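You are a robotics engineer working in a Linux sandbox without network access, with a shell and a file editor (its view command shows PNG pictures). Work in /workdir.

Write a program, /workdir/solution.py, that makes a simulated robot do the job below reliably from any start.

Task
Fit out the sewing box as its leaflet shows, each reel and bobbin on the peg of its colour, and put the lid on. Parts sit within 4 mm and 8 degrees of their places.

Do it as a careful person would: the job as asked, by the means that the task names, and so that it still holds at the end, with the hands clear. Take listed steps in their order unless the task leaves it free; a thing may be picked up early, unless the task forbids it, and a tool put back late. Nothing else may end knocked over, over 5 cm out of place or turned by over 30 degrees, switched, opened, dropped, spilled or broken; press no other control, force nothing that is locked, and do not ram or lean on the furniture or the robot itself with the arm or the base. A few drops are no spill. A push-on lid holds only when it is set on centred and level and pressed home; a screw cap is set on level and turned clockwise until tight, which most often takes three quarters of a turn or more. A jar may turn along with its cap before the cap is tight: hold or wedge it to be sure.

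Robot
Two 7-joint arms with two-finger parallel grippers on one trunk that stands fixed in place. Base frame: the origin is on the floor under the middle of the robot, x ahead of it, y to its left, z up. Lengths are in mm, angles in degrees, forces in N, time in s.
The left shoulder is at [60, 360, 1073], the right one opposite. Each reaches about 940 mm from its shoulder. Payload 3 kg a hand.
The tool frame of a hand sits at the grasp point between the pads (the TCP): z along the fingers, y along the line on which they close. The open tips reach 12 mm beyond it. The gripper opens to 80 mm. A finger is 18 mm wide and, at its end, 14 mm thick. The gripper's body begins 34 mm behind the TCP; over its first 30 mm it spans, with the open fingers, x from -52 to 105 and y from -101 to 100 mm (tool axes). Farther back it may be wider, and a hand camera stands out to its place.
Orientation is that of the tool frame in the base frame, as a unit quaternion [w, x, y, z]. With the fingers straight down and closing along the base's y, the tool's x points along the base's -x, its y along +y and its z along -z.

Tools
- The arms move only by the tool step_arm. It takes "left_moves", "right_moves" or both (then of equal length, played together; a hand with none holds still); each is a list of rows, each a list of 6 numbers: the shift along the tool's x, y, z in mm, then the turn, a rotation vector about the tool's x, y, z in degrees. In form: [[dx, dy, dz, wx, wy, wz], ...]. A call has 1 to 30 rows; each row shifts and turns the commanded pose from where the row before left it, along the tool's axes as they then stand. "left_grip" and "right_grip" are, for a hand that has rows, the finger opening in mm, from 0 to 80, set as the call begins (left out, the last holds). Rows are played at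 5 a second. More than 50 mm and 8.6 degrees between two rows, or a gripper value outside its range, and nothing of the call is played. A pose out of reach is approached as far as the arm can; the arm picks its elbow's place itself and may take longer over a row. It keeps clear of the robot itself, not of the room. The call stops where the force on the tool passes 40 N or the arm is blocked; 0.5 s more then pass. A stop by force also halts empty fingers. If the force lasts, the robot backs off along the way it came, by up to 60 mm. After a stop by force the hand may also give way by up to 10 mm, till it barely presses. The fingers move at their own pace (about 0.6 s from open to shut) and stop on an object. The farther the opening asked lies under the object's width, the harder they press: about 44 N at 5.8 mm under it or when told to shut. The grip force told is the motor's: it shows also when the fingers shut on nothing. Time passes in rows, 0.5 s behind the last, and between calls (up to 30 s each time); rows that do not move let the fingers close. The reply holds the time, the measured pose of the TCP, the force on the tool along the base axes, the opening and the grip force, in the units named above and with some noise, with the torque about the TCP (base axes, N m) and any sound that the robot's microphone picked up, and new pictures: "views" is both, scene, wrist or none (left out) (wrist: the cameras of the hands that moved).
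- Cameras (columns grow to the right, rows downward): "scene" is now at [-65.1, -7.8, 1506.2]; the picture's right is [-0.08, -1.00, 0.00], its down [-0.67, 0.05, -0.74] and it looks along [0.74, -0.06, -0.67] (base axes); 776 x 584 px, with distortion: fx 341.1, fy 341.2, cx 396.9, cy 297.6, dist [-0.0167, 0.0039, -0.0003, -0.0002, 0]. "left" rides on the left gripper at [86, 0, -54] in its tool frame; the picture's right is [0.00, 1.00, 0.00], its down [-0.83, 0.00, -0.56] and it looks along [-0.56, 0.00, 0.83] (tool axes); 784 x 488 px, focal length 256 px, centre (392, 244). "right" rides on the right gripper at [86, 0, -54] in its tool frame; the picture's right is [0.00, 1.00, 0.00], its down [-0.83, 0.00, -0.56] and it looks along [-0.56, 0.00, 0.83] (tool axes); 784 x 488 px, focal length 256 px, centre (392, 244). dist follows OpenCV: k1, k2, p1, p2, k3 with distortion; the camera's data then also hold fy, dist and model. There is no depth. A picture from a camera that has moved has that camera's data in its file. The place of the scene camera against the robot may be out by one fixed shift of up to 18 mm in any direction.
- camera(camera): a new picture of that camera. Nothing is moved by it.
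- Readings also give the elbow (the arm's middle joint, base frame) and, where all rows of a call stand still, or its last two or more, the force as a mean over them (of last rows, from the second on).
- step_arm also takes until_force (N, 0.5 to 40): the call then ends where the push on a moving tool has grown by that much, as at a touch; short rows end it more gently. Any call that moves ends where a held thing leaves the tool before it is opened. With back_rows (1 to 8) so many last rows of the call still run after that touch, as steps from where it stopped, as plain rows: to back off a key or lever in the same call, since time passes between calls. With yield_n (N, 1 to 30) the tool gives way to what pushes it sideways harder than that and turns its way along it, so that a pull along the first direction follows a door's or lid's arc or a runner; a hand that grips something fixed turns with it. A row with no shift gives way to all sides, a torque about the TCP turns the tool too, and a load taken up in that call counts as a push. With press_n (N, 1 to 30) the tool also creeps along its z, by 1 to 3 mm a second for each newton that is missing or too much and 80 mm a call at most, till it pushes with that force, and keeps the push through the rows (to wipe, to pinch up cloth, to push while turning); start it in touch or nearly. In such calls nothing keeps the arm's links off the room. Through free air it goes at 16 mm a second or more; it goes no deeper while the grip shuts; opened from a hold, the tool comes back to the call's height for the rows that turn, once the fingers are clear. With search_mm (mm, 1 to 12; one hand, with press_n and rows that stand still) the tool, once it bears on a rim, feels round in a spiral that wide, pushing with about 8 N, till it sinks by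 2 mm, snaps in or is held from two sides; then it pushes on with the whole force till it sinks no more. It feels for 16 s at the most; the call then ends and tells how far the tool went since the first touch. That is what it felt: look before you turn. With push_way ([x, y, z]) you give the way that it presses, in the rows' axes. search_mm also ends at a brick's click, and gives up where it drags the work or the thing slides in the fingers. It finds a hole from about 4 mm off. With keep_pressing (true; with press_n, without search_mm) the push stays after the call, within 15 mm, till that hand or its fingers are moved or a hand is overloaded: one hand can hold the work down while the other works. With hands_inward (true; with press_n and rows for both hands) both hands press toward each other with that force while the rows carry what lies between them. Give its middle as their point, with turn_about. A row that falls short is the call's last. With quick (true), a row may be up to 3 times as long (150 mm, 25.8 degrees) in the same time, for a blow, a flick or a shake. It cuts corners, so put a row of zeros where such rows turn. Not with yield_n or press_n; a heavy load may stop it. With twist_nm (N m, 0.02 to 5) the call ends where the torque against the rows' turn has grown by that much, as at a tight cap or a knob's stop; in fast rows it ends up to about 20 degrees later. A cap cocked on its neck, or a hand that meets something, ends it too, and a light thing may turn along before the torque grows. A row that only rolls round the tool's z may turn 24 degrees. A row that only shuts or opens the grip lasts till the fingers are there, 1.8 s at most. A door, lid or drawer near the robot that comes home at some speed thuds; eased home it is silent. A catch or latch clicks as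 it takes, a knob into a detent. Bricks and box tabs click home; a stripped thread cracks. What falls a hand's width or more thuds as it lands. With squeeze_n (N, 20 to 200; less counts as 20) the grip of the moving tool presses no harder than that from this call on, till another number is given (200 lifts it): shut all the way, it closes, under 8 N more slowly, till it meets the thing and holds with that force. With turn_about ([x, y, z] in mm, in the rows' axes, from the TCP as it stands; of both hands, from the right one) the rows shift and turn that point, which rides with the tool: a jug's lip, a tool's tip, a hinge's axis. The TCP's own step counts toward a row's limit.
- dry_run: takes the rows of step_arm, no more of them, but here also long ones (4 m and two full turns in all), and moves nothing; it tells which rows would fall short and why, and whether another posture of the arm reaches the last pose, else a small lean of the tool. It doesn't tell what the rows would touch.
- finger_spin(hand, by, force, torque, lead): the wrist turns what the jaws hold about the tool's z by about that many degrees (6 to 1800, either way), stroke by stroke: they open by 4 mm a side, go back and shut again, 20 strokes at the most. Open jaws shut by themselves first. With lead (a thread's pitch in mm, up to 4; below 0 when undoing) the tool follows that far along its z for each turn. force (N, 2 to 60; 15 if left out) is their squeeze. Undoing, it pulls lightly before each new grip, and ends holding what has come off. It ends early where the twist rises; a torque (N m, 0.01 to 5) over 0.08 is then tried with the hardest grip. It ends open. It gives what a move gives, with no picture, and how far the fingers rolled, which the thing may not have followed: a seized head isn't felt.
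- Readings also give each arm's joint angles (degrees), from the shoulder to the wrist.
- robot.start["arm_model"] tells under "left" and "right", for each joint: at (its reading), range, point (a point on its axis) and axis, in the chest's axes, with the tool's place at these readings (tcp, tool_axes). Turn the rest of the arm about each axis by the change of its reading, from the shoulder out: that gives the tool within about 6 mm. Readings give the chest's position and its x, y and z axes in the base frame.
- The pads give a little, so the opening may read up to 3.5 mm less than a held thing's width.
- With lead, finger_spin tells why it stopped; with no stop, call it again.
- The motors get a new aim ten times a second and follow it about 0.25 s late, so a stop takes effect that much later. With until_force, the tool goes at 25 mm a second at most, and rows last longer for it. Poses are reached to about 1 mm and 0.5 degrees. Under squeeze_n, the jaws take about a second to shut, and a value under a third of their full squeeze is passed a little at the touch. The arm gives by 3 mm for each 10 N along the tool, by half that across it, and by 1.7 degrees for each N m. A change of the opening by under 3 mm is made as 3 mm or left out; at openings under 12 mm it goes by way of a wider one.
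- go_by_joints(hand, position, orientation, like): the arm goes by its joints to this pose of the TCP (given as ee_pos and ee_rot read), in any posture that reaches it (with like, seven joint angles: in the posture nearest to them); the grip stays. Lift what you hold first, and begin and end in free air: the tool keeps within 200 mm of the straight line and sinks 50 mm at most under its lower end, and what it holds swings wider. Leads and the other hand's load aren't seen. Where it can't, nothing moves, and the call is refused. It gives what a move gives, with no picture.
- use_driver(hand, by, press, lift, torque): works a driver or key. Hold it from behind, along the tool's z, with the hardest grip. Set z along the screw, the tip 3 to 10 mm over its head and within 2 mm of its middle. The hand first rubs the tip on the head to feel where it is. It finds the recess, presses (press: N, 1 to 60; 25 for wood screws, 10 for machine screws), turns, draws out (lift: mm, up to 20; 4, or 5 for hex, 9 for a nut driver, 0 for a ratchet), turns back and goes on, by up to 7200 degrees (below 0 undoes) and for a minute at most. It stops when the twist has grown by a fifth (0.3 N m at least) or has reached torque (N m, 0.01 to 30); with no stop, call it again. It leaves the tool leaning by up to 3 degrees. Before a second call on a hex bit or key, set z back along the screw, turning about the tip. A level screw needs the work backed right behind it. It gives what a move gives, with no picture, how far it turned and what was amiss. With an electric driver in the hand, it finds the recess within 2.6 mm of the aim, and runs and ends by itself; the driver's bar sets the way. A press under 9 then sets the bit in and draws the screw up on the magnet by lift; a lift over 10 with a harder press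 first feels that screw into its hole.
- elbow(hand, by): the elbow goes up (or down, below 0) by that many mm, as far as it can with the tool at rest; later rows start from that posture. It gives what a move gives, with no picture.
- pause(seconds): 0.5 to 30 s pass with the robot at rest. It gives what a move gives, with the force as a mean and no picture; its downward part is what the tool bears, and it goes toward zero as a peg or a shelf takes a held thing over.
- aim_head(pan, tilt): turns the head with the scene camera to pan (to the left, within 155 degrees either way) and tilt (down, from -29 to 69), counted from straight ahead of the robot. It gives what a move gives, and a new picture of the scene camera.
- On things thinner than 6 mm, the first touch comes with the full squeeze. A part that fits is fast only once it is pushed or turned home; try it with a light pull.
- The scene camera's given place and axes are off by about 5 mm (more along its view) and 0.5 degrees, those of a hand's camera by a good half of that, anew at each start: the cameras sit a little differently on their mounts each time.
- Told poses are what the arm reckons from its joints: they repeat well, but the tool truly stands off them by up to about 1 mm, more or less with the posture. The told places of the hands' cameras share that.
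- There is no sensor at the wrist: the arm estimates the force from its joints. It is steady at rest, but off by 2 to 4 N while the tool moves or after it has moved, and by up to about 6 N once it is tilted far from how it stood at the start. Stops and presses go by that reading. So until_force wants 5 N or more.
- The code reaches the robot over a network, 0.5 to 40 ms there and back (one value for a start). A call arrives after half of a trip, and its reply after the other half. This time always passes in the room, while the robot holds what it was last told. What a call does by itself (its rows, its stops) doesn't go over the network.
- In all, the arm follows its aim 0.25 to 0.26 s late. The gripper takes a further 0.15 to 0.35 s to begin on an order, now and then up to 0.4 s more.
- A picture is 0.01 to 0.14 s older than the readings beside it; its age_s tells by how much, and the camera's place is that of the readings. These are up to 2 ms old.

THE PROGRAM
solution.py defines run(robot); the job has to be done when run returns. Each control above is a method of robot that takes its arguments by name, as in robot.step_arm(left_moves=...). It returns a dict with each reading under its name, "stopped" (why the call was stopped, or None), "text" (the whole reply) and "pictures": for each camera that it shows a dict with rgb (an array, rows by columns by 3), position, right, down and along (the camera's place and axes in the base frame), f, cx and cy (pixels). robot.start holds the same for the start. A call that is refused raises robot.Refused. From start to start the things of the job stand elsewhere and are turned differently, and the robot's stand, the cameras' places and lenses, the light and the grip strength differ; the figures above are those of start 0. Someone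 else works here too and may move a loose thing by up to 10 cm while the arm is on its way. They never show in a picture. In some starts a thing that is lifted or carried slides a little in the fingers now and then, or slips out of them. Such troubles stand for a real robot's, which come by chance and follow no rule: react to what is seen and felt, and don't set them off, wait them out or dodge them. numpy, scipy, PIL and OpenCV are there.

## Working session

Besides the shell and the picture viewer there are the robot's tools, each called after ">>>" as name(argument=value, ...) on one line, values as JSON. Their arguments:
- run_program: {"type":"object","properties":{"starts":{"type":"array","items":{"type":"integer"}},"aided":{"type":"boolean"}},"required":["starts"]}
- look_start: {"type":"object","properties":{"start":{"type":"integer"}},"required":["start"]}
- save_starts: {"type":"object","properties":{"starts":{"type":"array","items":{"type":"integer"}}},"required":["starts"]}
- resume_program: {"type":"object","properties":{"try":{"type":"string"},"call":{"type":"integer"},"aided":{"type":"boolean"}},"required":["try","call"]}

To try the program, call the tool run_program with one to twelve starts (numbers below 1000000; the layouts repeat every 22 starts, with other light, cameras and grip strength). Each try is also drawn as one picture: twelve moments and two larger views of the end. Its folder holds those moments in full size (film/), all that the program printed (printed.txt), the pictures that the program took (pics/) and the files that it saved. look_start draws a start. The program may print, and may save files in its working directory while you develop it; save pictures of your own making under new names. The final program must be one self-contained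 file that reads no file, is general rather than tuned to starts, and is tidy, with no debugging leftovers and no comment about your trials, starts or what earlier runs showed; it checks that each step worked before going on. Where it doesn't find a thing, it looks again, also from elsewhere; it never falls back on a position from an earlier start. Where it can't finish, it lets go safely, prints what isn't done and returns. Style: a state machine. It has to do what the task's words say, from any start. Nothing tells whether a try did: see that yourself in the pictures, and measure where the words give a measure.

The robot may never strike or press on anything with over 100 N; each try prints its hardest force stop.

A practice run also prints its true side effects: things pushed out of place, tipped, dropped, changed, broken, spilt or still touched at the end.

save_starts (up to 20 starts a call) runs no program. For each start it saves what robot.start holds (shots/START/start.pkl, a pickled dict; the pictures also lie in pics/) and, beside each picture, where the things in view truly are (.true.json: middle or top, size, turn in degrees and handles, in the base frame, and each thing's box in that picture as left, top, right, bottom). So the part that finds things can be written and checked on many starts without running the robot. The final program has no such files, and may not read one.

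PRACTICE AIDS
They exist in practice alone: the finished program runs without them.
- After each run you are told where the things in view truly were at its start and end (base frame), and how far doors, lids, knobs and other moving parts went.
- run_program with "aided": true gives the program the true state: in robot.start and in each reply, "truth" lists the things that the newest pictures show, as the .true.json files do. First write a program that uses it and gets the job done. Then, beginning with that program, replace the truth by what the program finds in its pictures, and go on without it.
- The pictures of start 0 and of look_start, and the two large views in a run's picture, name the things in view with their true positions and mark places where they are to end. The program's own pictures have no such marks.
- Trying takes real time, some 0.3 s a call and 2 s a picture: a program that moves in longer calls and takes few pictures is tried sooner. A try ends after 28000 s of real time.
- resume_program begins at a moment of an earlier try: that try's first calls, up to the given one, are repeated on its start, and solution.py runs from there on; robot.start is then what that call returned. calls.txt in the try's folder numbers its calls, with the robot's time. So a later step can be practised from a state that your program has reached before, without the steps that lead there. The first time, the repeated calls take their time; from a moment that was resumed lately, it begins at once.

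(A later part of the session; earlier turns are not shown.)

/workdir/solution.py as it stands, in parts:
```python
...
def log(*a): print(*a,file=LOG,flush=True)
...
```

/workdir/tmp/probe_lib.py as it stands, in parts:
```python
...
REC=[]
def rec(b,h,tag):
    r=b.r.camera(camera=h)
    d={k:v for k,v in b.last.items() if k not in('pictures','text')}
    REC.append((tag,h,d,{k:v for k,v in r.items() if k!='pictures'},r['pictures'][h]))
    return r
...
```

>>> run_program(starts=[24,25,26,27,28,29,30,31,32,33,34,35], aided=true)

```text
start 24: the program ran to its end; ended at 151 s after 92 calls; force stops 0; side effects: none; picture: runs/010_start24/film.png
truly, at the start (base frame, mm): long divider middle [711.0, 285.0, 755.0], turned -94.0 degrees; short divider middle [643.0, 290.0, 755.0], turned -94.0 degrees; short divider middle [677.0, 287.0, 755.0], turned -94.0 degrees; peg rack middle [637.0, 86.0, 773.0], turned -80.0 degrees; cotton reel middle [838.0, -277.0, 758.0], turned 85.0 degrees; plastic bobbin middle [667.0, -231.0, 746.0], turned 86.0 degrees; cotton reel middle [667.0, -165.0, 758.0], turned 89.0 degrees; plastic bobbin middle [657.0, -336.0, 746.0], turned 68.0 degrees; cotton reel middle [729.0, -395.0, 758.0], turned 61.0 degrees; plastic bobbin middle [689.0, -111.0, 746.0], turned 100.0 degrees; cotton reel middle [721.0, -243.0, 758.0], turned 110.0 degrees; plastic bobbin middle [597.0, -219.0, 746.0], turned 107.0 degrees; brass thimble middle [672.0, -295.0, 751.0], turned 109.0 degrees; needle case middle [787.0, -357.0, 768.0], turned 123.0 degrees; felt pincushion middle [846.0, -340.0, 758.0], turned -95.0 degrees; round tape measure middle [791.0, -179.0, 750.0], turned -85.0 degrees
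truly, at the end (base frame, mm): long divider middle [711.0, 285.0, 755.0], turned -94.0 degrees; short divider middle [643.0, 290.0, 755.0], turned -94.0 degrees; short divider middle [677.0, 287.0, 755.0], turned -94.0 degrees; peg rack middle [637.0, 86.0, 773.0], turned -80.0 degrees; cotton reel middle [838.0, -277.0, 758.0], turned 86.0 degrees; plastic bobbin middle [667.0, -231.0, 746.0], turned 86.0 degrees; cotton reel middle [574.0, -132.0, 758.0], turned 90.0 degrees; plastic bobbin middle [657.0, -336.0, 746.0], turned 68.0 degrees; cotton reel middle [730.0, -395.0, 758.0], turned 62.0 degrees; plastic bobbin middle [689.0, -112.0, 746.0], turned 99.0 degrees; cotton reel middle [721.0, -243.0, 758.0], turned 110.0 degrees; plastic bobbin middle [597.0, -220.0, 746.0], turned 107.0 degrees; brass thimble middle [672.0, -295.0, 751.0], turned 110.0 degrees; needle case middle [787.0, -358.0, 768.0], turned 123.0 degrees; felt pincushion middle [846.0, -340.0, 758.0], turned -95.0 degrees; round tape measure middle [791.0, -179.0, 750.0], turned -85.0 degrees

start 25: the program ran to its end; ended at 154 s after 92 calls; force stops 0; side effects: none; picture: runs/010_start25/film.png
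truly, at the start (base frame, mm): long divider middle [673.0, 271.0, 755.0], turned -95.0 degrees; short divider middle [605.0, 277.0, 755.0], turned -95.0 degrees; short divider middle [639.0, 274.0, 755.0], turned -95.0 degrees; peg rack middle [661.0, 13.0, 773.0], turned -86.0 degrees; cotton reel middle [718.0, -293.0, 758.0], turned 62.0 degrees; plastic bobbin middle [596.0, -109.0, 746.0], turned 53.0 degrees; cotton reel middle [833.0, -254.0, 758.0], turned 91.0 degrees; plastic bobbin middle [615.0, -240.0, 746.0], turned 68.0 degrees; cotton reel middle [731.0, -368.0, 758.0], turned 95.0 degrees; plastic bobbin middle [639.0, -134.0, 746.0], turned 97.0 degrees; cotton reel middle [684.0, -219.0, 758.0], turned 114.0 degrees; plastic bobbin middle [647.0, -294.0, 746.0], turned 119.0 degrees; brass thimble middle [766.0, -271.0, 751.0], turned 79.0 degrees; needle case middle [792.0, -323.0, 768.0], turned 88.0 degrees; felt pincushion middle [915.0, -301.0, 758.0], turned -74.0 degrees; round tape measure middle [784.0, -188.0, 750.0], turned -107.0 degrees
truly, at the end (base frame, mm): long divider middle [673.0, 271.0, 755.0], turned -95.0 degrees; short divider middle [605.0, 277.0, 755.0], turned -95.0 degrees; short divider middle [639.0, 274.0, 755.0], turned -95.0 degrees; peg rack middle [661.0, 13.0, 773.0], turned -86.0 degrees; cotton reel middle [718.0, -293.0, 758.0], turned 62.0 degrees; plastic bobbin middle [597.0, -110.0, 746.0], turned 52.0 degrees; cotton reel middle [833.0, -254.0, 758.0], turned 70.0 degrees; plastic bobbin middle [616.0, -240.0, 746.0], turned 66.0 degrees; cotton reel middle [731.0, -368.0, 758.0], turned 96.0 degrees; plastic bobbin middle [638.0, -134.0, 746.0], turned 97.0 degrees; cotton reel middle [684.0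, -219.0, 758.0], turned 115.0 degrees; plastic bobbin middle [647.0, -294.0, 746.0], turned 119.0 degrees; brass thimble middle [765.0, -271.0, 751.0], turned 78.0 degrees; needle case middle [791.0, -325.0, 768.0], turned 83.0 degrees; felt pincushion middle [915.0, -301.0, 758.0], turned -74.0 degrees; round tape measure middle [784.0, -188.0, 750.0], turned -107.0 degrees
RESYNC

start 26: the program ran to its end; ended at 153 s after 92 calls; force stops 0; side effects: none; picture: runs/010_start26/film.png
truly, at the start (base frame, mm): long divider middle [696.0, 258.0, 755.0], turned -83.0 degrees; short divider middle [629.0, 249.0, 755.0], turned -83.0 degrees; short divider middle [663.0, 254.0, 755.0], turned -83.0 degrees; peg rack middle [610.0, -34.0, 773.0], turned -100.0 degrees; cotton reel middle [721.0, -304.0, 758.0], turned 58.0 degrees; plastic bobbin middle [590.0, -190.0, 746.0], turned 67.0 degrees; cotton reel middle [682.0, -78.0, 758.0], turned 110.0 degrees; plastic bobbin middle [695.0, -362.0, 746.0], turned 88.0 degrees; cotton reel middle [752.0, -387.0, 758.0], turned 108.0 degrees; plastic bobbin middle [748.0, -231.0, 746.0], turned 79.0 degrees; cotton reel middle [701.0, -248.0, 758.0], turned 67.0 degrees; plastic bobbin middle [643.0, -299.0, 746.0], turned 73.0 degrees; brass thimble middle [683.0, -177.0, 751.0], turned 118.0 degrees; needle case middle [805.0, -329.0, 768.0], turned 112.0 degrees; felt pincushion middle [921.0, -298.0, 758.0], turned -87.0 degrees; round tape measure middle [823.0, -205.0, 750.0], turned -110.0 degrees
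truly, at the end (base frame, mm): long divider middle [696.0, 258.0, 755.0], turned -83.0 degrees; short divider middle [629.0, 249.0, 755.0], turned -83.0 degrees; short divider middle [663.0, 254.0, 755.0], turned -83.0 degrees; peg rack middle [610.0, -34.0, 773.0], turned -100.0 degrees; cotton reel middle [720.0, -304.0, 758.0], turned 58.0 degrees; plastic bobbin middle [590.0, -190.0, 746.0], turned 67.0 degrees; cotton reel middle [682.0, -78.0, 758.0], turned 110.0 degrees; plastic bobbin middle [695.0, -362.0, 746.0], turned 88.0 degrees; cotton reel middle [752.0, -386.0, 758.0], turned 107.0 degrees; plastic bobbin middle [748.0, -231.0, 746.0], turned 80.0 degrees; cotton reel middle [701.0, -247.0, 758.0], turned 67.0 degrees; plastic bobbin middle [643.0, -298.0, 746.0], turned 74.0 degrees; brass thimble middle [683.0, -177.0, 751.0], turned 118.0 degrees; needle case middle [806.0, -329.0, 768.0], turned 112.0 degrees; felt pincushion middle [921.0, -298.0, 758.0], turned -87.0 degrees; round tape measure middle [823.0, -205.0, 750.0], turned -110.0 degrees

start 27: the program ran to its end; ended at 154 s after 92 calls; force stops 0; side effects: none; picture: runs/010_start27/film.png
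truly, at the start (base frame, mm): long divider middle [679.0, 250.0, 755.0], turned -82.0 degrees; short divider middle [611.0, 241.0, 755.0], turned -82.0 degrees; short divider middle [645.0, 245.0, 755.0], turned -82.0 degrees; peg rack middle [620.0, 6.0, 773.0], turned -88.0 degrees; cotton reel middle [745.0, -343.0, 758.0], turned 91.0 degrees; plastic bobbin middle [614.0, -247.0, 746.0], turned 88.0 degrees; cotton reel middle [674.0, -116.0, 758.0], turned 91.0 degrees; plastic bobbin middle [617.0, -356.0, 746.0], turned 104.0 degrees; cotton reel middle [716.0, -298.0, 758.0], turned 101.0 degrees; plastic bobbin middle [629.0, -192.0, 746.0], turned 99.0 degrees; cotton reel middle [699.0, -205.0, 758.0], turned 69.0 degrees; plastic bobbin middle [663.0, -267.0, 746.0], turned 104.0 degrees; brass thimble middle [772.0, -301.0, 751.0], turned 95.0 degrees; needle case middle [826.0, -355.0, 768.0], turned 65.0 degrees; felt pincushion middle [848.0, -291.0, 758.0], turned -101.0 degrees; round tape measure middle [781.0, -208.0, 750.0], turned -81.0 degrees
truly, at the end (base frame, mm): long divider middle [679.0, 250.0, 755.0], turned -82.0 degrees; short divider middle [611.0, 241.0, 755.0], turned -82.0 degrees; short divider middle [645.0, 245.0, 755.0], turned -82.0 degrees; peg rack middle [620.0, 6.0, 773.0], turned -88.0 degrees; cotton reel middle [745.0, -343.0, 758.0], turned 91.0 degrees; plastic bobbin middle [613.0, -247.0, 746.0], turned 89.0 degrees; cotton reel middle [674.0, -117.0, 758.0], turned 92.0 degrees; plastic bobbin middle [617.0, -357.0, 746.0], turned 105.0 degrees; cotton reel middle [716.0, -299.0, 758.0], turned 100.0 degrees; plastic bobbin middle [628.0, -191.0, 746.0], turned 100.0 degrees; cotton reel middle [699.0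, -206.0, 758.0], turned 69.0 degrees; plastic bobbin middle [664.0, -268.0, 746.0], turned 105.0 degrees; brass thimble middle [772.0, -301.0, 751.0], turned 96.0 degrees; needle case middle [826.0, -355.0, 768.0], turned 66.0 degrees; felt pincushion middle [848.0, -291.0, 758.0], turned -101.0 degrees; round tape measure middle [781.0, -208.0, 750.0], turned -81.0 degrees

start 28: the program ran to its end; ended at 155 s after 92 calls; force stops 0; side effects: none; picture: runs/010_start28/film.png
truly, at the start (base frame, mm): long divider middle [697.0, 272.0, 755.0], turned -81.0 degrees; short divider middle [630.0, 261.0, 755.0], turned -81.0 degrees; short divider middle [663.0, 267.0, 755.0], turned -81.0 degrees; peg rack middle [678.0, -27.0, 773.0], turned -80.0 degrees; cotton reel middle [698.0, -293.0, 758.0], turned 81.0 degrees; plastic bobbin middle [593.0, -261.0, 746.0], turned 115.0 degrees; cotton reel middle [576.0, -82.0, 758.0], turned 87.0 degrees; plastic bobbin middle [727.0, -402.0, 746.0], turned 85.0 degrees; cotton reel middle [702.0, -348.0, 758.0], turned 102.0 degrees; plastic bobbin middle [653.0, -202.0, 746.0], turned 120.0 degrees; cotton reel middle [608.0, -136.0, 758.0], turned 102.0 degrees; plastic bobbin middle [768.0, -371.0, 746.0], turned 68.0 degrees; brass thimble middle [712.0, -218.0, 751.0], turned 65.0 degrees; needle case middle [784.0, -327.0, 768.0], turned 54.0 degrees; felt pincushion middle [904.0, -327.0, 758.0], turned -102.0 degrees; round tape measure middle [773.0, -187.0, 750.0], turned -110.0 degrees
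truly, at the end (base frame, mm): long divider middle [697.0, 272.0, 755.0], turned -81.0 degrees; short divider middle [630.0, 261.0, 755.0], turned -81.0 degrees; short divider middle [663.0, 267.0, 755.0], turned -81.0 degrees; peg rack middle [678.0, -27.0, 773.0], turned -80.0 degrees; cotton reel middle [698.0, -293.0, 758.0], turned 80.0 degrees; plastic bobbin middle [592.0, -261.0, 746.0], turned 116.0 degrees; cotton reel middle [577.0, -82.0, 758.0], turned 87.0 degrees; plastic bobbin middle [727.0, -402.0, 746.0], turned 86.0 degrees; cotton reel middle [702.0, -347.0, 758.0], turned 103.0 degrees; plastic bobbin middle [653.0, -202.0, 746.0], turned 120.0 degrees; cotton reel middle [609.0, -136.0, 758.0], turned 102.0 degrees; plastic bobbin middle [769.0, -371.0, 746.0], turned 69.0 degrees; brass thimble middle [712.0, -217.0, 751.0], turned 65.0 degrees; needle case middle [783.0, -326.0, 768.0], turned 54.0 degrees; felt pincushion middle [904.0, -327.0, 758.0], turned -102.0 degrees; round tape measure middle [773.0, -187.0, 750.0], turned -110.0 degrees

start 29: the program ran to its end; ended at 134 s after 84 calls; force stops 0; side effects: none; picture: runs/010_start29/film.png
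truly, at the start (base frame, mm): long divider middle [714.0, 262.0, 755.0], turned -93.0 degrees; short divider middle [646.0, 266.0, 755.0], turned -93.0 degrees; short divider middle [680.0, 264.0, 755.0], turned -93.0 degrees; peg rack middle [667.0, 33.0, 773.0], turned -91.0 degrees; cotton reel middle [707.0, -288.0, 758.0], turned 105.0 degrees; plastic bobbin middle [653.0, -231.0, 746.0], turned 59.0 degrees; cotton reel middle [576.0, -94.0, 758.0], turned 81.0 degrees; plastic bobbin middle [652.0, -347.0, 746.0], turned 127.0 degrees; cotton reel middle [704.0, -382.0, 758.0], turned 52.0 degrees; plastic bobbin middle [607.0, -182.0, 746.0], turned 120.0 degrees; cotton reel middle [698.0, -217.0, 758.0], turned 92.0 degrees; plastic bobbin middle [603.0, -297.0, 746.0], turned 56.0 degrees; brass thimble middle [775.0, -283.0, 751.0], turned 75.0 degrees; needle case middle [805.0, -357.0, 768.0], turned 82.0 degrees; felt pincushion middle [885.0, -284.0, 758.0], turned -126.0 degrees; round tape measure middle [779.0, -200.0, 750.0], turned -78.0 degrees
truly, at the end (base frame, mm): long divider middle [714.0, 262.0, 755.0], turned -93.0 degrees; short divider middle [646.0, 266.0, 755.0], turned -93.0 degrees; short divider middle [680.0, 264.0, 755.0], turned -93.0 degrees; peg rack middle [667.0, 33.0, 773.0], turned -91.0 degrees; cotton reel middle [707.0, -289.0, 758.0], turned 105.0 degrees; plastic bobbin middle [655.0, -232.0, 746.0], turned 58.0 degrees; cotton reel middle [577.0, -96.0, 758.0], turned 81.0 degrees; plastic bobbin middle [652.0, -346.0, 746.0], turned 127.0 degrees; cotton reel middle [705.0, -383.0, 758.0], turned 52.0 degrees; plastic bobbin middle [607.0, -183.0, 746.0], turned 121.0 degrees; cotton reel middle [642.0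, -177.0, 758.0], turned 93.0 degrees; plastic bobbin middle [604.0, -298.0, 746.0], turned 56.0 degrees; brass thimble middle [775.0, -285.0, 751.0], turned 75.0 degrees; needle case middle [804.0, -357.0, 768.0], turned 82.0 degrees; felt pincushion middle [885.0, -284.0, 758.0], turned -126.0 degrees; round tape measure middle [779.0, -200.0, 750.0], turned -78.0 degrees

start 30: the program ran to its end; ended at 152 s after 92 calls; force stops 0; side effects: none; picture: runs/010_start30/film.png
truly, at the start (base frame, mm): long divider middle [658.0, 286.0, 755.0], turned -77.0 degrees; short divider middle [592.0, 270.0, 755.0], turned -77.0 degrees; short divider middle [625.0, 278.0, 755.0], turned -77.0 degrees; peg rack middle [640.0, 13.0, 773.0], turned -80.0 degrees; cotton reel middle [716.0, -291.0, 758.0], turned 85.0 degrees; plastic bobbin middle [587.0, -254.0, 746.0], turned 71.0 degrees; cotton reel middle [706.0, -168.0, 758.0], turned 109.0 degrees; plastic bobbin middle [645.0, -249.0, 746.0], turned 112.0 degrees; cotton reel middle [829.0, -405.0, 758.0], turned 61.0 degrees; plastic bobbin middle [590.0, -178.0, 746.0], turned 115.0 degrees; cotton reel middle [712.0, -245.0, 758.0], turned 125.0 degrees; plastic bobbin middle [640.0, -330.0, 746.0], turned 120.0 degrees; brass thimble middle [763.0, -296.0, 751.0], turned 86.0 degrees; needle case middle [847.0, -279.0, 768.0], turned 108.0 degrees; felt pincushion middle [845.0, -335.0, 758.0], turned -86.0 degrees; round tape measure middle [784.0, -224.0, 750.0], turned -86.0 degrees
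truly, at the end (base frame, mm): long divider middle [658.0, 286.0, 755.0], turned -77.0 degrees; short divider middle [592.0, 270.0, 755.0], turned -77.0 degrees; short divider middle [625.0, 278.0, 755.0], turned -77.0 degrees; peg rack middle [640.0, 13.0, 773.0], turned -80.0 degrees; cotton reel middle [716.0, -291.0, 758.0], turned 89.0 degrees; plastic bobbin middle [587.0, -254.0, 746.0], turned 93.0 degrees; cotton reel middle [705.0, -166.0, 758.0], turned 109.0 degrees; plastic bobbin middle [645.0, -250.0, 746.0], turned 113.0 degrees; cotton reel middle [829.0, -405.0, 758.0], turned 61.0 degrees; plastic bobbin middle [591.0, -178.0, 746.0], turned 115.0 degrees; cotton reel middle [712.0, -245.0, 758.0], turned 125.0 degrees; plastic bobbin middle [640.0, -330.0, 746.0], turned 119.0 degrees; brass thimble middle [764.0, -294.0, 751.0], turned 86.0 degrees; needle case middle [847.0, -279.0, 768.0], turned 108.0 degrees; felt pincushion middle [845.0, -335.0, 758.0], turned -86.0 degrees; round tape measure middle [784.0, -224.0, 750.0], turned -86.0 degrees

start 31: the program ran to its end; ended at 147 s after 84 calls; force stops 1, the hardest at 40 N; side effects: none; picture: runs/010_start31/film.png
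truly, at the start (base frame, mm): long divider middle [681.0, 236.0, 755.0], turned -111.0 degrees; short divider middle [618.0, 261.0, 755.0], turned -111.0 degrees; short divider middle [649.0, 248.0, 755.0], turned -111.0 degrees; peg rack middle [630.0, -5.0, 773.0], turned -101.0 degrees; cotton reel middle [590.0, -236.0, 758.0], turned 74.0 degrees; plastic bobbin middle [683.0, -313.0, 746.0], turned 80.0 degrees; cotton reel middle [691.0, -170.0, 758.0], turned 94.0 degrees; plastic bobbin middle [592.0, -362.0, 746.0], turned 76.0 degrees; cotton reel middle [773.0, -391.0, 758.0], turned 67.0 degrees; plastic bobbin middle [592.0, -153.0, 746.0], turned 57.0 degrees; cotton reel middle [682.0, -257.0, 758.0], turned 115.0 degrees; plastic bobbin middle [577.0, -309.0, 746.0], turned 88.0 degrees; brass thimble middle [844.0, -292.0, 751.0], turned 121.0 degrees; needle case middle [738.0, -298.0, 768.0], turned 94.0 degrees; felt pincushion middle [941.0, -303.0, 758.0], turned -65.0 degrees; round tape measure middle [773.0, -222.0, 750.0], turned -109.0 degrees
truly, at the end (base frame, mm): long divider middle [681.0, 236.0, 755.0], turned -111.0 degrees; short divider middle [618.0, 261.0, 755.0], turned -111.0 degrees; short divider middle [649.0, 248.0, 755.0], turned -111.0 degrees; peg rack middle [630.0, -5.0, 773.0], turned -101.0 degrees; cotton reel middle [592.0, -237.0, 758.0], turned 88.0 degrees; plastic bobbin middle [684.0, -313.0, 746.0], turned 80.0 degrees; cotton reel middle [694.0, -169.0, 758.0], turned 94.0 degrees; plastic bobbin middle [592.0, -362.0, 746.0], turned 76.0 degrees; cotton reel middle [774.0, -392.0, 758.0], turned 67.0 degrees; plastic bobbin middle [597.0, -154.0, 746.0], turned 58.0 degrees; cotton reel middle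 [709.0, -208.0, 758.0], turned 113.0 degrees; plastic bobbin middle [578.0, -310.0, 746.0], turned 88.0 degrees; brass thimble middle [848.0, -292.0, 751.0], turned 107.0 degrees; needle case middle [738.0, -297.0, 768.0], turned 94.0 degrees; felt pincushion middle [941.0, -303.0, 758.0], turned -65.0 degrees; round tape measure middle [773.0, -222.0, 750.0], turned -109.0 degrees
RESYNC
RESYNC
RESYNC

start 32: the program ran to its end; ended at 154 s after 92 calls; force stops 0; side effects: none; picture: runs/010_start32/film.png
truly, at the start (base frame, mm): long divider middle [653.0, 240.0, 755.0], turned -96.0 degrees; short divider middle [585.0, 247.0, 755.0], turned -96.0 degrees; short divider middle [619.0, 244.0, 755.0], turned -96.0 degrees; peg rack middle [660.0, -24.0, 773.0], turned -86.0 degrees; cotton reel middle [695.0, -298.0, 758.0], turned 112.0 degrees; plastic bobbin middle [654.0, -244.0, 746.0], turned 66.0 degrees; cotton reel middle [699.0, -171.0, 758.0], turned 101.0 degrees; plastic bobbin middle [579.0, -357.0, 746.0], turned 85.0 degrees; cotton reel middle [699.0, -373.0, 758.0], turned 99.0 degrees; plastic bobbin middle [710.0, -237.0, 746.0], turned 118.0 degrees; cotton reel middle [584.0, -125.0, 758.0], turned 80.0 degrees; plastic bobbin middle [581.0, -254.0, 746.0], turned 99.0 degrees; brass thimble middle [783.0, -280.0, 751.0], turned 125.0 degrees; needle case middle [797.0, -339.0, 768.0], turned 65.0 degrees; felt pincushion middle [899.0, -297.0, 758.0], turned -120.0 degrees; round tape measure middle [791.0, -195.0, 750.0], turned -111.0 degrees
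truly, at the end (base frame, mm): long divider middle [653.0, 240.0, 755.0], turned -96.0 degrees; short divider middle [585.0, 247.0, 755.0], turned -96.0 degrees; short divider middle [619.0, 244.0, 755.0], turned -96.0 degrees; peg rack middle [660.0, -24.0, 773.0], turned -86.0 degrees; cotton reel middle [695.0, -299.0, 758.0], turned 112.0 degrees; plastic bobbin middle [654.0, -245.0, 746.0], turned 65.0 degrees; cotton reel middle [700.0, -172.0, 758.0], turned 101.0 degrees; plastic bobbin middle [579.0, -357.0, 746.0], turned 85.0 degrees; cotton reel middle [700.0, -374.0, 758.0], turned 99.0 degrees; plastic bobbin middle [710.0, -238.0, 746.0], turned 119.0 degrees; cotton reel middle [584.0, -126.0, 758.0], turned 81.0 degrees; plastic bobbin middle [582.0, -254.0, 746.0], turned 70.0 degrees; brass thimble middle [781.0, -280.0, 751.0], turned 123.0 degrees; needle case middle [797.0, -340.0, 768.0], turned 65.0 degrees; felt pincushion middle [899.0, -297.0, 758.0], turned -120.0 degrees; round tape measure middle [791.0, -195.0, 750.0], turned -111.0 degrees

start 33: the program ran to its end; ended at 147 s after 84 calls; force stops 0; side effects: none; picture: runs/010_start33/film.png
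truly, at the start (base frame, mm): long divider middle [681.0, 267.0, 755.0], turned -103.0 degrees; short divider middle [615.0, 283.0, 755.0], turned -103.0 degrees; short divider middle [648.0, 275.0, 755.0], turned -103.0 degrees; peg rack middle [638.0, 23.0, 773.0], turned -83.0 degrees; cotton reel middle [703.0, -289.0, 758.0], turned 110.0 degrees; plastic bobbin middle [594.0, -259.0, 746.0], turned 105.0 degrees; cotton reel middle [659.0, -146.0, 758.0], turned 92.0 degrees; plastic bobbin middle [729.0, -429.0, 746.0], turned 79.0 degrees; cotton reel middle [719.0, -384.0, 758.0], turned 117.0 degrees; plastic bobbin middle [613.0, -214.0, 746.0], turned 124.0 degrees; cotton reel middle [583.0, -170.0, 758.0], turned 93.0 degrees; plastic bobbin middle [706.0, -338.0, 746.0], turned 54.0 degrees; brass thimble middle [689.0, -228.0, 751.0], turned 66.0 degrees; needle case middle [807.0, -371.0, 768.0], turned 57.0 degrees; felt pincushion middle [869.0, -320.0, 758.0], turned -78.0 degrees; round tape measure middle [797.0, -207.0, 750.0], turned -98.0 degrees
truly, at the end (base frame, mm): long divider middle [681.0, 267.0, 755.0], turned -103.0 degrees; short divider middle [615.0, 283.0, 755.0], turned -103.0 degrees; short divider middle [648.0, 275.0, 755.0], turned -103.0 degrees; peg rack middle [638.0, 23.0, 773.0], turned -83.0 degrees; cotton reel middle [703.0, -289.0, 758.0], turned 109.0 degrees; plastic bobbin middle [594.0, -259.0, 746.0], turned 104.0 degrees; cotton reel middle [659.0, -146.0, 758.0], turned 92.0 degrees; plastic bobbin middle [728.0, -429.0, 746.0], turned 78.0 degrees; cotton reel middle [658.0, -368.0, 758.0], turned 117.0 degrees; plastic bobbin middle [612.0, -214.0, 746.0], turned 124.0 degrees; cotton reel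 middle [583.0, -171.0, 758.0], turned 92.0 degrees; plastic bobbin middle [706.0, -338.0, 746.0], turned 53.0 degrees; brass thimble middle [689.0, -228.0, 751.0], turned 65.0 degrees; needle case middle [807.0, -371.0, 768.0], turned 57.0 degrees; felt pincushion middle [869.0, -320.0, 758.0], turned -78.0 degrees; round tape measure middle [797.0, -207.0, 750.0], turned -98.0 degrees

start 34: the program ran to its end; ended at 135 s after 84 calls; force stops 0; side effects: none; picture: runs/010_start34/film.png
truly, at the start (base frame, mm): long divider middle [658.0, 279.0, 755.0], turned -118.0 degrees; short divider middle [597.0, 311.0, 755.0], turned -118.0 degrees; short divider middle [628.0, 295.0, 755.0], turned -118.0 degrees; peg rack middle [673.0, 50.0, 773.0], turned -85.0 degrees; cotton reel middle [684.0, -285.0, 758.0], turned 60.0 degrees; plastic bobbin middle [619.0, -232.0, 746.0], turned 68.0 degrees; cotton reel middle [630.0, -116.0, 758.0], turned 82.0 degrees; plastic bobbin middle [677.0, -366.0, 746.0], turned 95.0 degrees; cotton reel middle [736.0, -326.0, 758.0], turned 62.0 degrees; plastic bobbin middle [665.0, -188.0, 746.0], turned 91.0 degrees; cotton reel middle [710.0, -204.0, 758.0], turned 60.0 degrees; plastic bobbin middle [620.0, -180.0, 746.0], turned 120.0 degrees; brass thimble middle [818.0, -328.0, 751.0], turned 101.0 degrees; needle case middle [767.0, -378.0, 768.0], turned 65.0 degrees; felt pincushion middle [881.0, -339.0, 758.0], turned -114.0 degrees; round tape measure middle [794.0, -201.0, 750.0], turned -117.0 degrees
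truly, at the end (base frame, mm): long divider middle [658.0, 279.0, 755.0], turned -118.0 degrees; short divider middle [597.0, 311.0, 755.0], turned -118.0 degrees; short divider middle [628.0, 295.0, 755.0], turned -118.0 degrees; peg rack middle [673.0, 50.0, 773.0], turned -85.0 degrees; cotton reel middle [684.0, -285.0, 758.0], turned 60.0 degrees; plastic bobbin middle [618.0, -232.0, 746.0], turned 68.0 degrees; cotton reel middle [630.0, -116.0, 758.0], turned 82.0 degrees; plastic bobbin middle [677.0, -366.0, 746.0], turned 96.0 degrees; cotton reel middle [736.0, -326.0, 758.0], turned 62.0 degrees; plastic bobbin middle [666.0, -188.0, 746.0], turned 90.0 degrees; cotton reel middle [755.0, -273.0, 758.0], turned 61.0 degrees; plastic bobbin middle [619.0, -180.0, 746.0], turned 120.0 degrees; brass thimble middle [819.0, -328.0, 751.0], turned 102.0 degrees; needle case middle [767.0, -379.0, 768.0], turned 65.0 degrees; felt pincushion middle [881.0, -339.0, 758.0], turned -114.0 degrees; round tape measure middle [794.0, -201.0, 750.0], turned -117.0 degrees

start 35: the program ran to its end; ended at 155 s after 92 calls; force stops 0; side effects: none; picture: runs/010_start35/film.png
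truly, at the start (base frame, mm): long divider middle [657.0, 286.0, 755.0], turned -53.0 degrees; short divider middle [602.0, 246.0, 755.0], turned -53.0 degrees; short divider middle [629.0, 266.0, 755.0], turned -53.0 degrees; peg rack middle [680.0, -34.0, 773.0], turned -88.0 degrees; cotton reel middle [719.0, -287.0, 758.0], turned 68.0 degrees; plastic bobbin middle [690.0, -216.0, 746.0], turned 60.0 degrees; cotton reel middle [620.0, -56.0, 758.0], turned 58.0 degrees; plastic bobbin middle [583.0, -263.0, 746.0], turned 91.0 degrees; cotton reel middle [815.0, -397.0, 758.0], turned 66.0 degrees; plastic bobbin middle [595.0, -119.0, 746.0], turned 105.0 degrees; cotton reel middle [585.0, -191.0, 758.0], turned 99.0 degrees; plastic bobbin middle [751.0, -381.0, 746.0], turned 73.0 degrees; brass thimble middle [810.0, -292.0, 751.0], turned 124.0 degrees; needle case middle [724.0, -331.0, 768.0], turned 98.0 degrees; felt pincushion middle [880.0, -307.0, 758.0], turned -120.0 degrees; round tape measure middle [761.0, -202.0, 750.0], turned -70.0 degrees
truly, at the end (base frame, mm): long divider middle [657.0, 286.0, 755.0], turned -53.0 degrees; short divider middle [602.0, 246.0, 755.0], turned -53.0 degrees; short divider middle [629.0, 266.0, 755.0], turned -53.0 degrees; peg rack middle [680.0, -34.0, 773.0], turned -88.0 degrees; cotton reel middle [719.0, -288.0, 758.0], turned 67.0 degrees; plastic bobbin middle [690.0, -216.0, 746.0], turned 60.0 degrees; cotton reel middle [620.0, -57.0, 758.0], turned 58.0 degrees; plastic bobbin middle [584.0, -263.0, 746.0], turned 92.0 degrees; cotton reel middle [815.0, -398.0, 758.0], turned 67.0 degrees; plastic bobbin middle [596.0, -119.0, 746.0], turned 104.0 degrees; cotton reel middle [585.0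, -191.0, 758.0], turned 98.0 degrees; plastic bobbin middle [751.0, -381.0, 746.0], turned 73.0 degrees; brass thimble middle [810.0, -293.0, 751.0], turned 124.0 degrees; needle case middle [724.0, -331.0, 768.0], turned 97.0 degrees; felt pincushion middle [880.0, -307.0, 758.0], turned -120.0 degrees; round tape measure middle [761.0, -202.0, 750.0], turned -70.0 degrees
```

```bash
cd /workdir; cat > tmp/t.py <<'E'
import re,ast,glob,numpy as np
for f in sorted(glob.glob('runs/010_start*/log.txt')):
    print(f[5:-8])
    for i,l in enumerate(open(f)):
        m=re.findall(r"\((\[.*?\]|'unseen'), (\d+), ([\d.-]+)",l)
        if len(m)<5:
            if i<20 and (l.startswith('MOVED') or 'unseen' in l): print('  ',i,l.strip()[:150])
            continue
        P=np.array([ast.literal_eval(a[0]) for a in m]);T=np.array([int(a[1]) for a in m]);O=np.array([float(a[2]) for a in m])
        if np.abs(P-P[0]).max()>1 or T.max()>1 or np.ptp(O)>1: print('  ',i,l.strip().replace(', None','').replace(' ','')[:200])
E
python tmp/t.py; cat runs/010_start24/log.txt | cut -c1-100; ls runs/010_start24; du -sh runs
```

```text
010_start24
010_start25
   0 cottonreel8.224.7([0,1,14],0,23.7)([0,0,17],0,23.7)([0,0,16],0,23.7)([0,1,16],0,23.7)([0,0,17],0,23.7)
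   21 needlecase143.025.4([0,1,24],1,15.2)([0,0,24],1,15.2)([0,0,23],1,15.2)([0,0,24],0,15.2)([2,-2,41],0,0.0,'stoppedinrow5(righthand):theheldthingleftthetool;thecommandedposeisnowthemeasuredone')
010_start26
010_start27
   2 cottonreel43.528.6([1,-1,14],0,23.5)([0,-1,14],0,23.5)([0,-1,14],0,23.5)([0,-1,14],0,23.5)([-1,-1,14],0,23.5)
010_start28
010_start29
   6 MOVED cotton reel [ 698. -217.  758.] {'name': 'cotton reel', 'centre': [642.0, -177.0, 758.0], 'size': [25.0, 24.0, 36.0], 'yaw': 93.0, 'tilt': 0, 'f
   9 needlecase123.027.3([0,0,24],2,15.0)([0,0,24],2,15.0)([0,1,24],2,15.0)([0,0,25],2,15.0)([0,0,25],2,15.0)
010_start30
010_start31
   12 cottonreel8.737.4([0,0,14],0,24.0)([-1,0,103],0,0.0,'stoppedinrow5(righthand):theheldthingleftthetool;thecommandedposeisnowthemeasuredone')([-48,-103,104],0,0.0)([-1,-2,105],0,0.0)([1,-3,29],0,0.0)
   14 cottonreel41.128.7([-1,0,29],0,0.0)([0,0,103],0,0.0)([-42,-106,104],0,0.0)([0,-1,103],0,0.0)([0,1,29],0,0.0)
   18 MOVED cotton reel [ 682. -257.  758.] {'name': 'cotton reel', 'centre': [709.0, -208.0, 758.0], 'size': [25.0, 24.0, 36.0], 'yaw': 113.0, 'tilt': 0, '
   32 brassthimble120.336.6([1,0,9],0,17.4)([15,0,93],0,0.0,'stoppedinrow5(righthand):theheldthingleftthetool;thecommandedposeisnowthemeasuredone')([-187,-230,132],0,0.0)([15,-1,96],0,0.0)([2,0,23],0,0.0)
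010_start32
010_start33
   3 plasticbobbin52.033.5([1,-1,13],0,19.2)([1,0,13],2,19.2)([1,0,12],2,19.2)([1,0,13],2,19.2)([2,0,13],1,19.2)
   4 MOVED cotton reel [ 719. -384.  758.] {'name': 'cotton reel', 'centre': [658.0, -368.0, 758.0], 'size': [25.0, 24.0, 36.0], 'yaw': 117.0, 'tilt': 0, '
010_start34
   5 plasticbobbin79.820.5([-2,0,8],0,19.0)([0,0,8],0,19.0)([-1,0,8],0,19.0)([-1,0,8],0,19.0)([0,0,8],0,19.0)
   6 MOVED cotton reel [ 710. -204.  758.] {'name': 'cotton reel', 'centre': [755.0, -273.0, 758.0], 'size': [25.0, 24.0, 36.0], 'yaw': 61.0, 'tilt': 0, 'f
010_start35
cotton reel 9.1 45.4 ([2, 0, 13], 0, 24.3, None) ([2, 0, 13], 0, 24.3, None) ([3, 0, 13], 0, 24.3, N
plastic bobbin 25.2 45.3 ([0, 0, 8], 0, 19.4, None) ([0, 0, 8], 0, 19.4, None) ([-1, 0, 8], 0, 19.4,
cotton reel 38.5 45.1 ([0, 0, 14], 0, 24.3, None) ([0, 0, 13], 0, 24.3, None) ([0, -1, 13], 0, 24.3,
plastic bobbin 51.9 45.1 ([0, 0, 8], 0, 19.2, None) ([0, -1, 9], 0, 19.2, None) ([0, 0, 8], 0, 19.2,
cotton reel 67.6 44.7 ([0, 0, 14], 0, 23.8, None) ([0, 0, 14], 0, 23.8, None) ([0, 0, 14], 0, 23.8, 
plastic bobbin 84.6 45.2 ([0, 0, 8], 0, 18.9, None) ([0, -1, 8], 0, 18.9, None) ([0, 0, 8], 0, 18.9,
cotton reel 96.9 45.0 ([-1, -1, 14], 0, 23.8, None) ([0, -1, 13], 0, 23.8, None) ([-1, 0, 13], 0, 23
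plastic bobbin 111.4 45.2 ([0, 0, 9], 0, 19.2, None) ([0, 0, 9], 0, 19.2, None) ([0, 0, 8], 0, 19.2,
brass thimble 125.3 45.2 ([0, -1, 8], 0, 17.6, None) ([0, -1, 7], 0, 17.6, None) ([0, -1, 7], 0, 17.
needle case 140.3 45.0 ([0, 0, 24], 0, 14.6, None) ([0, -1, 24], 0, 14.6, None) ([0, 0, 24], 0, 14.6
calls.txt
film
film.png
log.txt
pics
printed.txt
solution.py
1.4G	runs
```

```bash
cd /workdir; df -h . | tail -1; head -24 runs/010_start31/log.txt | cut -c1-260; head -12 runs/010_start31/calls.txt | cut -c1-200; ls runs/010_start31/pics | head -20 | tr '\n' ' '; head -3 runs/010_start25/log.txt | cut -c1-200
```

```text
/dev/vda        252G  2.8G   79G   4% /
t: 10.3
left_ee_pos: [450.1, 420.2, 1049.5]
left_ee_rot: [0.0, 0.0, 1.0, 0.0]
left_contact_force: [-0.1, -1.3, 0.6]
left_torque: [-0.09, 0.2, 0.03]
left_opening: 80.0
left_gripper_force: 0.0
left_joint angles: [9.4, -26.6, -17.4, 147.9, -9.1, 58.0, -1.4]
left_elbow: [-6.0, 396.0, 1390.9]
right_ee_pos: [589.8, -236.8, 860.8]
right_ee_rot: [0.0, -0.113, 0.994, -0.002]
right_contact_force: [-0.1, 0.4
cotton reel 8.7 37.4 ([0, 0, 14], 0, 24.0, None) ([-1, 0, 103], 0, 0.0, 'stopped in row 5 (right hand): the held thing left the tool; the commanded pose is now the measured one') ([-48, -103, 104], 0, 0.0, None) ([-1, -2, 105], 0, 0.0, None) ([1, -3, 29], 0, 0
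plastic bobbin 26.0 37.1 ([0, 0, 9], 0, 18.9, None) ([0, -1, 9], 0, 18.9, None) ([0, 0, 9], 0, 18.9, None) ([0, -1, 9], 0, 18.9, None) ([0, 0, 9], 0, 18.9, None)
cotton reel 41.1 28.7 ([-1, 0, 29], 0, 0.0, None) ([0, 0, 103], 0, 0.0, None) ([-42, -106, 104], 0, 0.0, None) ([0, -1, 103], 0, 0.0, None) ([0, 1, 29], 0, 0.0, None)
plastic bobbin 56.3 36.6 ([0, 0, 8], 0, 19.0, None) ([0, 0, 8], 0, 19.0, None) ([-1, 0, 9], 0, 19.0, None) ([0, 0, 8], 0, 19.0, None) ([0, 0, 8], 0, 19.0, None)
cotton reel 72.2 36.6 ([0, -1, 14], 0, 23.4, None) ([0, 0, 14], 0, 23.4, None) ([-1, 0, 14], 0, 23.4, None) ([-1, 0, 13], 0, 23.4, None) ([-1, 0, 13], 0, 23.4, None)
plastic bobbin 89.5 37.1 ([-1, 0, 8], 0, 18.9, None) ([0, 0, 8], 0, 18.9, None) ([0, -1, 9], 0, 18.9, None) ([0, 0, 9], 0, 18.9, None) ([-1, 0, 9], 0, 18.9, None)
MOVED cotton reel [ 682. -257.  758.] {'name': 'cotton reel', 'centre': [709.0, -208.0, 758.0], 'size': [25.0, 24.0, 36.0], 'yaw': 113.0, 'tilt': 0, 'foot_top_z': [740.0, 776.0]} 100.3
plastic bobbin 104.8 36.6 ([-1, 0, 8], 0, 19.4, None) ([0, 0, 9], 0, 19.4, None) ([-1, 0, 8], 0, 19.4, None) ([0, 0, 9], 0, 19.4, None) ([-1, 1, 9], 0, 19.4, None)
t: 121.8
left_ee_pos: [450.2, 420.2, 1049.6]
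left_ee_rot: [0.0, 0.0, 1.0, 0.0]
left_contact_force: [-0.4, -0.3, 0.6]
1 2.4 s step_arm
2 3.7 s step_arm
3 5.6 s step_arm
4 6.9 s step_arm
5 8.7 s step_arm
6 10.3 s step_arm
7 12.8 s step_arm
8 15.3 s step_arm
9 16.8 s step_arm
10 20.0 s step_arm
11 21.2 s step_arm
12 22.7 s step_arm
000_left.json 000_left.png 000_right.json 000_right.png 000_scene.json 000_scene.png 002_right.json 002_right.png 003_right.json 003_right.png 005_right.json 005_right.png 006_right.json 006_right.png 007_right.json 007_right.png 008_right.json 008_right.png 010_right.json 010_right.png cotton reel 8.2 24.7 ([0, 1, 14], 0, 23.7, None) ([0, 0, 17], 0, 23.7, None) ([0, 0, 16], 0, 23.7, None) ([0, 1, 16], 0, 23.7, None) ([0, 0, 17], 0, 23.7, None)
plastic bobbin 24.9 24.9 ([-1, 0, 9], 0, 19.6, None) ([-1, 1, 9], 0, 19.6, None) ([0, 0, 9], 0, 19.6, None) ([0, 0, 9], 0, 19.6, None) ([0, 0, 9], 0, 19.6, None)
cotton reel 37.6 25.0 ([0, 0, 14], 0, 24.4, None) ([1, 1, 14], 0, 24.4, None) ([0, 1, 14], 0, 24.4, None) ([0, 1, 14], 0, 24.1, None) ([0, 0, 14], 0, 24.1, None)
```

```bash
cd /workdir; rm -rf runs/010_start2[4-9]/pics runs/010_start3[0235]/pics
cat > tmp/t.py <<'E'
import pickle,numpy as np,glob,cv2
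np.set_printoptions(precision=2,suppress=True,linewidth=220)
for s in range(0,22,2):
    p=glob.glob(f'runs/00[89]_start{s}/rec.pkl')[0];REC=pickle.load(open(p,'rb'))
    for h in('right',):
        o=[];cs=[]
        for t,hh,rd,_,pic in REC:
            if hh!=h: continue
            M=np.array([pic['right'],pic['down'],pic['along']]).T
            X,Y=np.meshgrid(np.arange(600,900,6),np.arange(-440,-150,6));P=np.c_[X.ravel(),Y.ravel(),X.ravel()*0+740]
            d=(P-pic['position'])@M;uv=(d[:,:2]/d[:,2:]*256+[392,244]).astype(int);ok=(d[:,2]>0)&(uv>0).all(1)&(uv<[784,320]).all(1)
            c=pic['rgb'][uv[ok,1],uv[ok,0]].astype(float)
            if len(c)<200: continue
            m=np.median(c,0);o.append(int(m.mean()));cs.append(m/m.mean())
            g=pic['rgb'].astype('f4');n=np.median(np.abs(g-cv2.blur(g,(5,5))))
        print(s,h,o,np.mean(cs,0),np.std(cs,0),round(float(n),1))
E
python tmp/t.py
```

```text
0 right [140, 112, 108, 111, 131, 146, 132, 156] [1.1  1.01 0.89] [0.02 0.01 0.01] 1.3
2 right [144, 121, 103, 104, 160, 147, 131, 153] [1.05 1.   0.95] [0.03 0.01 0.02] 0.8
4 right [161, 140, 146, 157, 161, 175, 145, 170] [1.06 1.02 0.92] [0.01 0.   0.01] 1.0
6 right [143, 113, 124, 133, 158, 162, 131, 180] [1.09 1.   0.91] [0.01 0.01 0.01] 0.7
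8 right [136, 111, 113, 92, 140, 136, 125, 142] [1.04 1.01 0.95] [0.03 0.01 0.02] 1.1
10 right [147, 134, 130, 135, 164, 153, 125, 157] [1.07 1.01 0.92] [0.01 0.   0.01] 1.3
12 right [142, 117, 111, 126, 155, 148, 130, 158] [1.09 1.02 0.89] [0.02 0.01 0.01] 1.1
14 right [152, 116, 116, 115, 148, 149, 136, 155] [1.1  1.01 0.88] [0.02 0.01 0.01] 1.6
16 right [167, 123, 141, 134, 152, 162, 158, 178] [1.1  1.02 0.89] [0.04 0.02 0.02] 1.8
18 right [149, 125, 123, 118, 154, 179, 154, 162] [1.15 1.01 0.84] [0.03 0.01 0.02] 0.8
20 right [159, 130, 138, 144, 160, 142, 150, 169] [1.06 1.01 0.93] [0.01 0.01 0.01] 1.0
```

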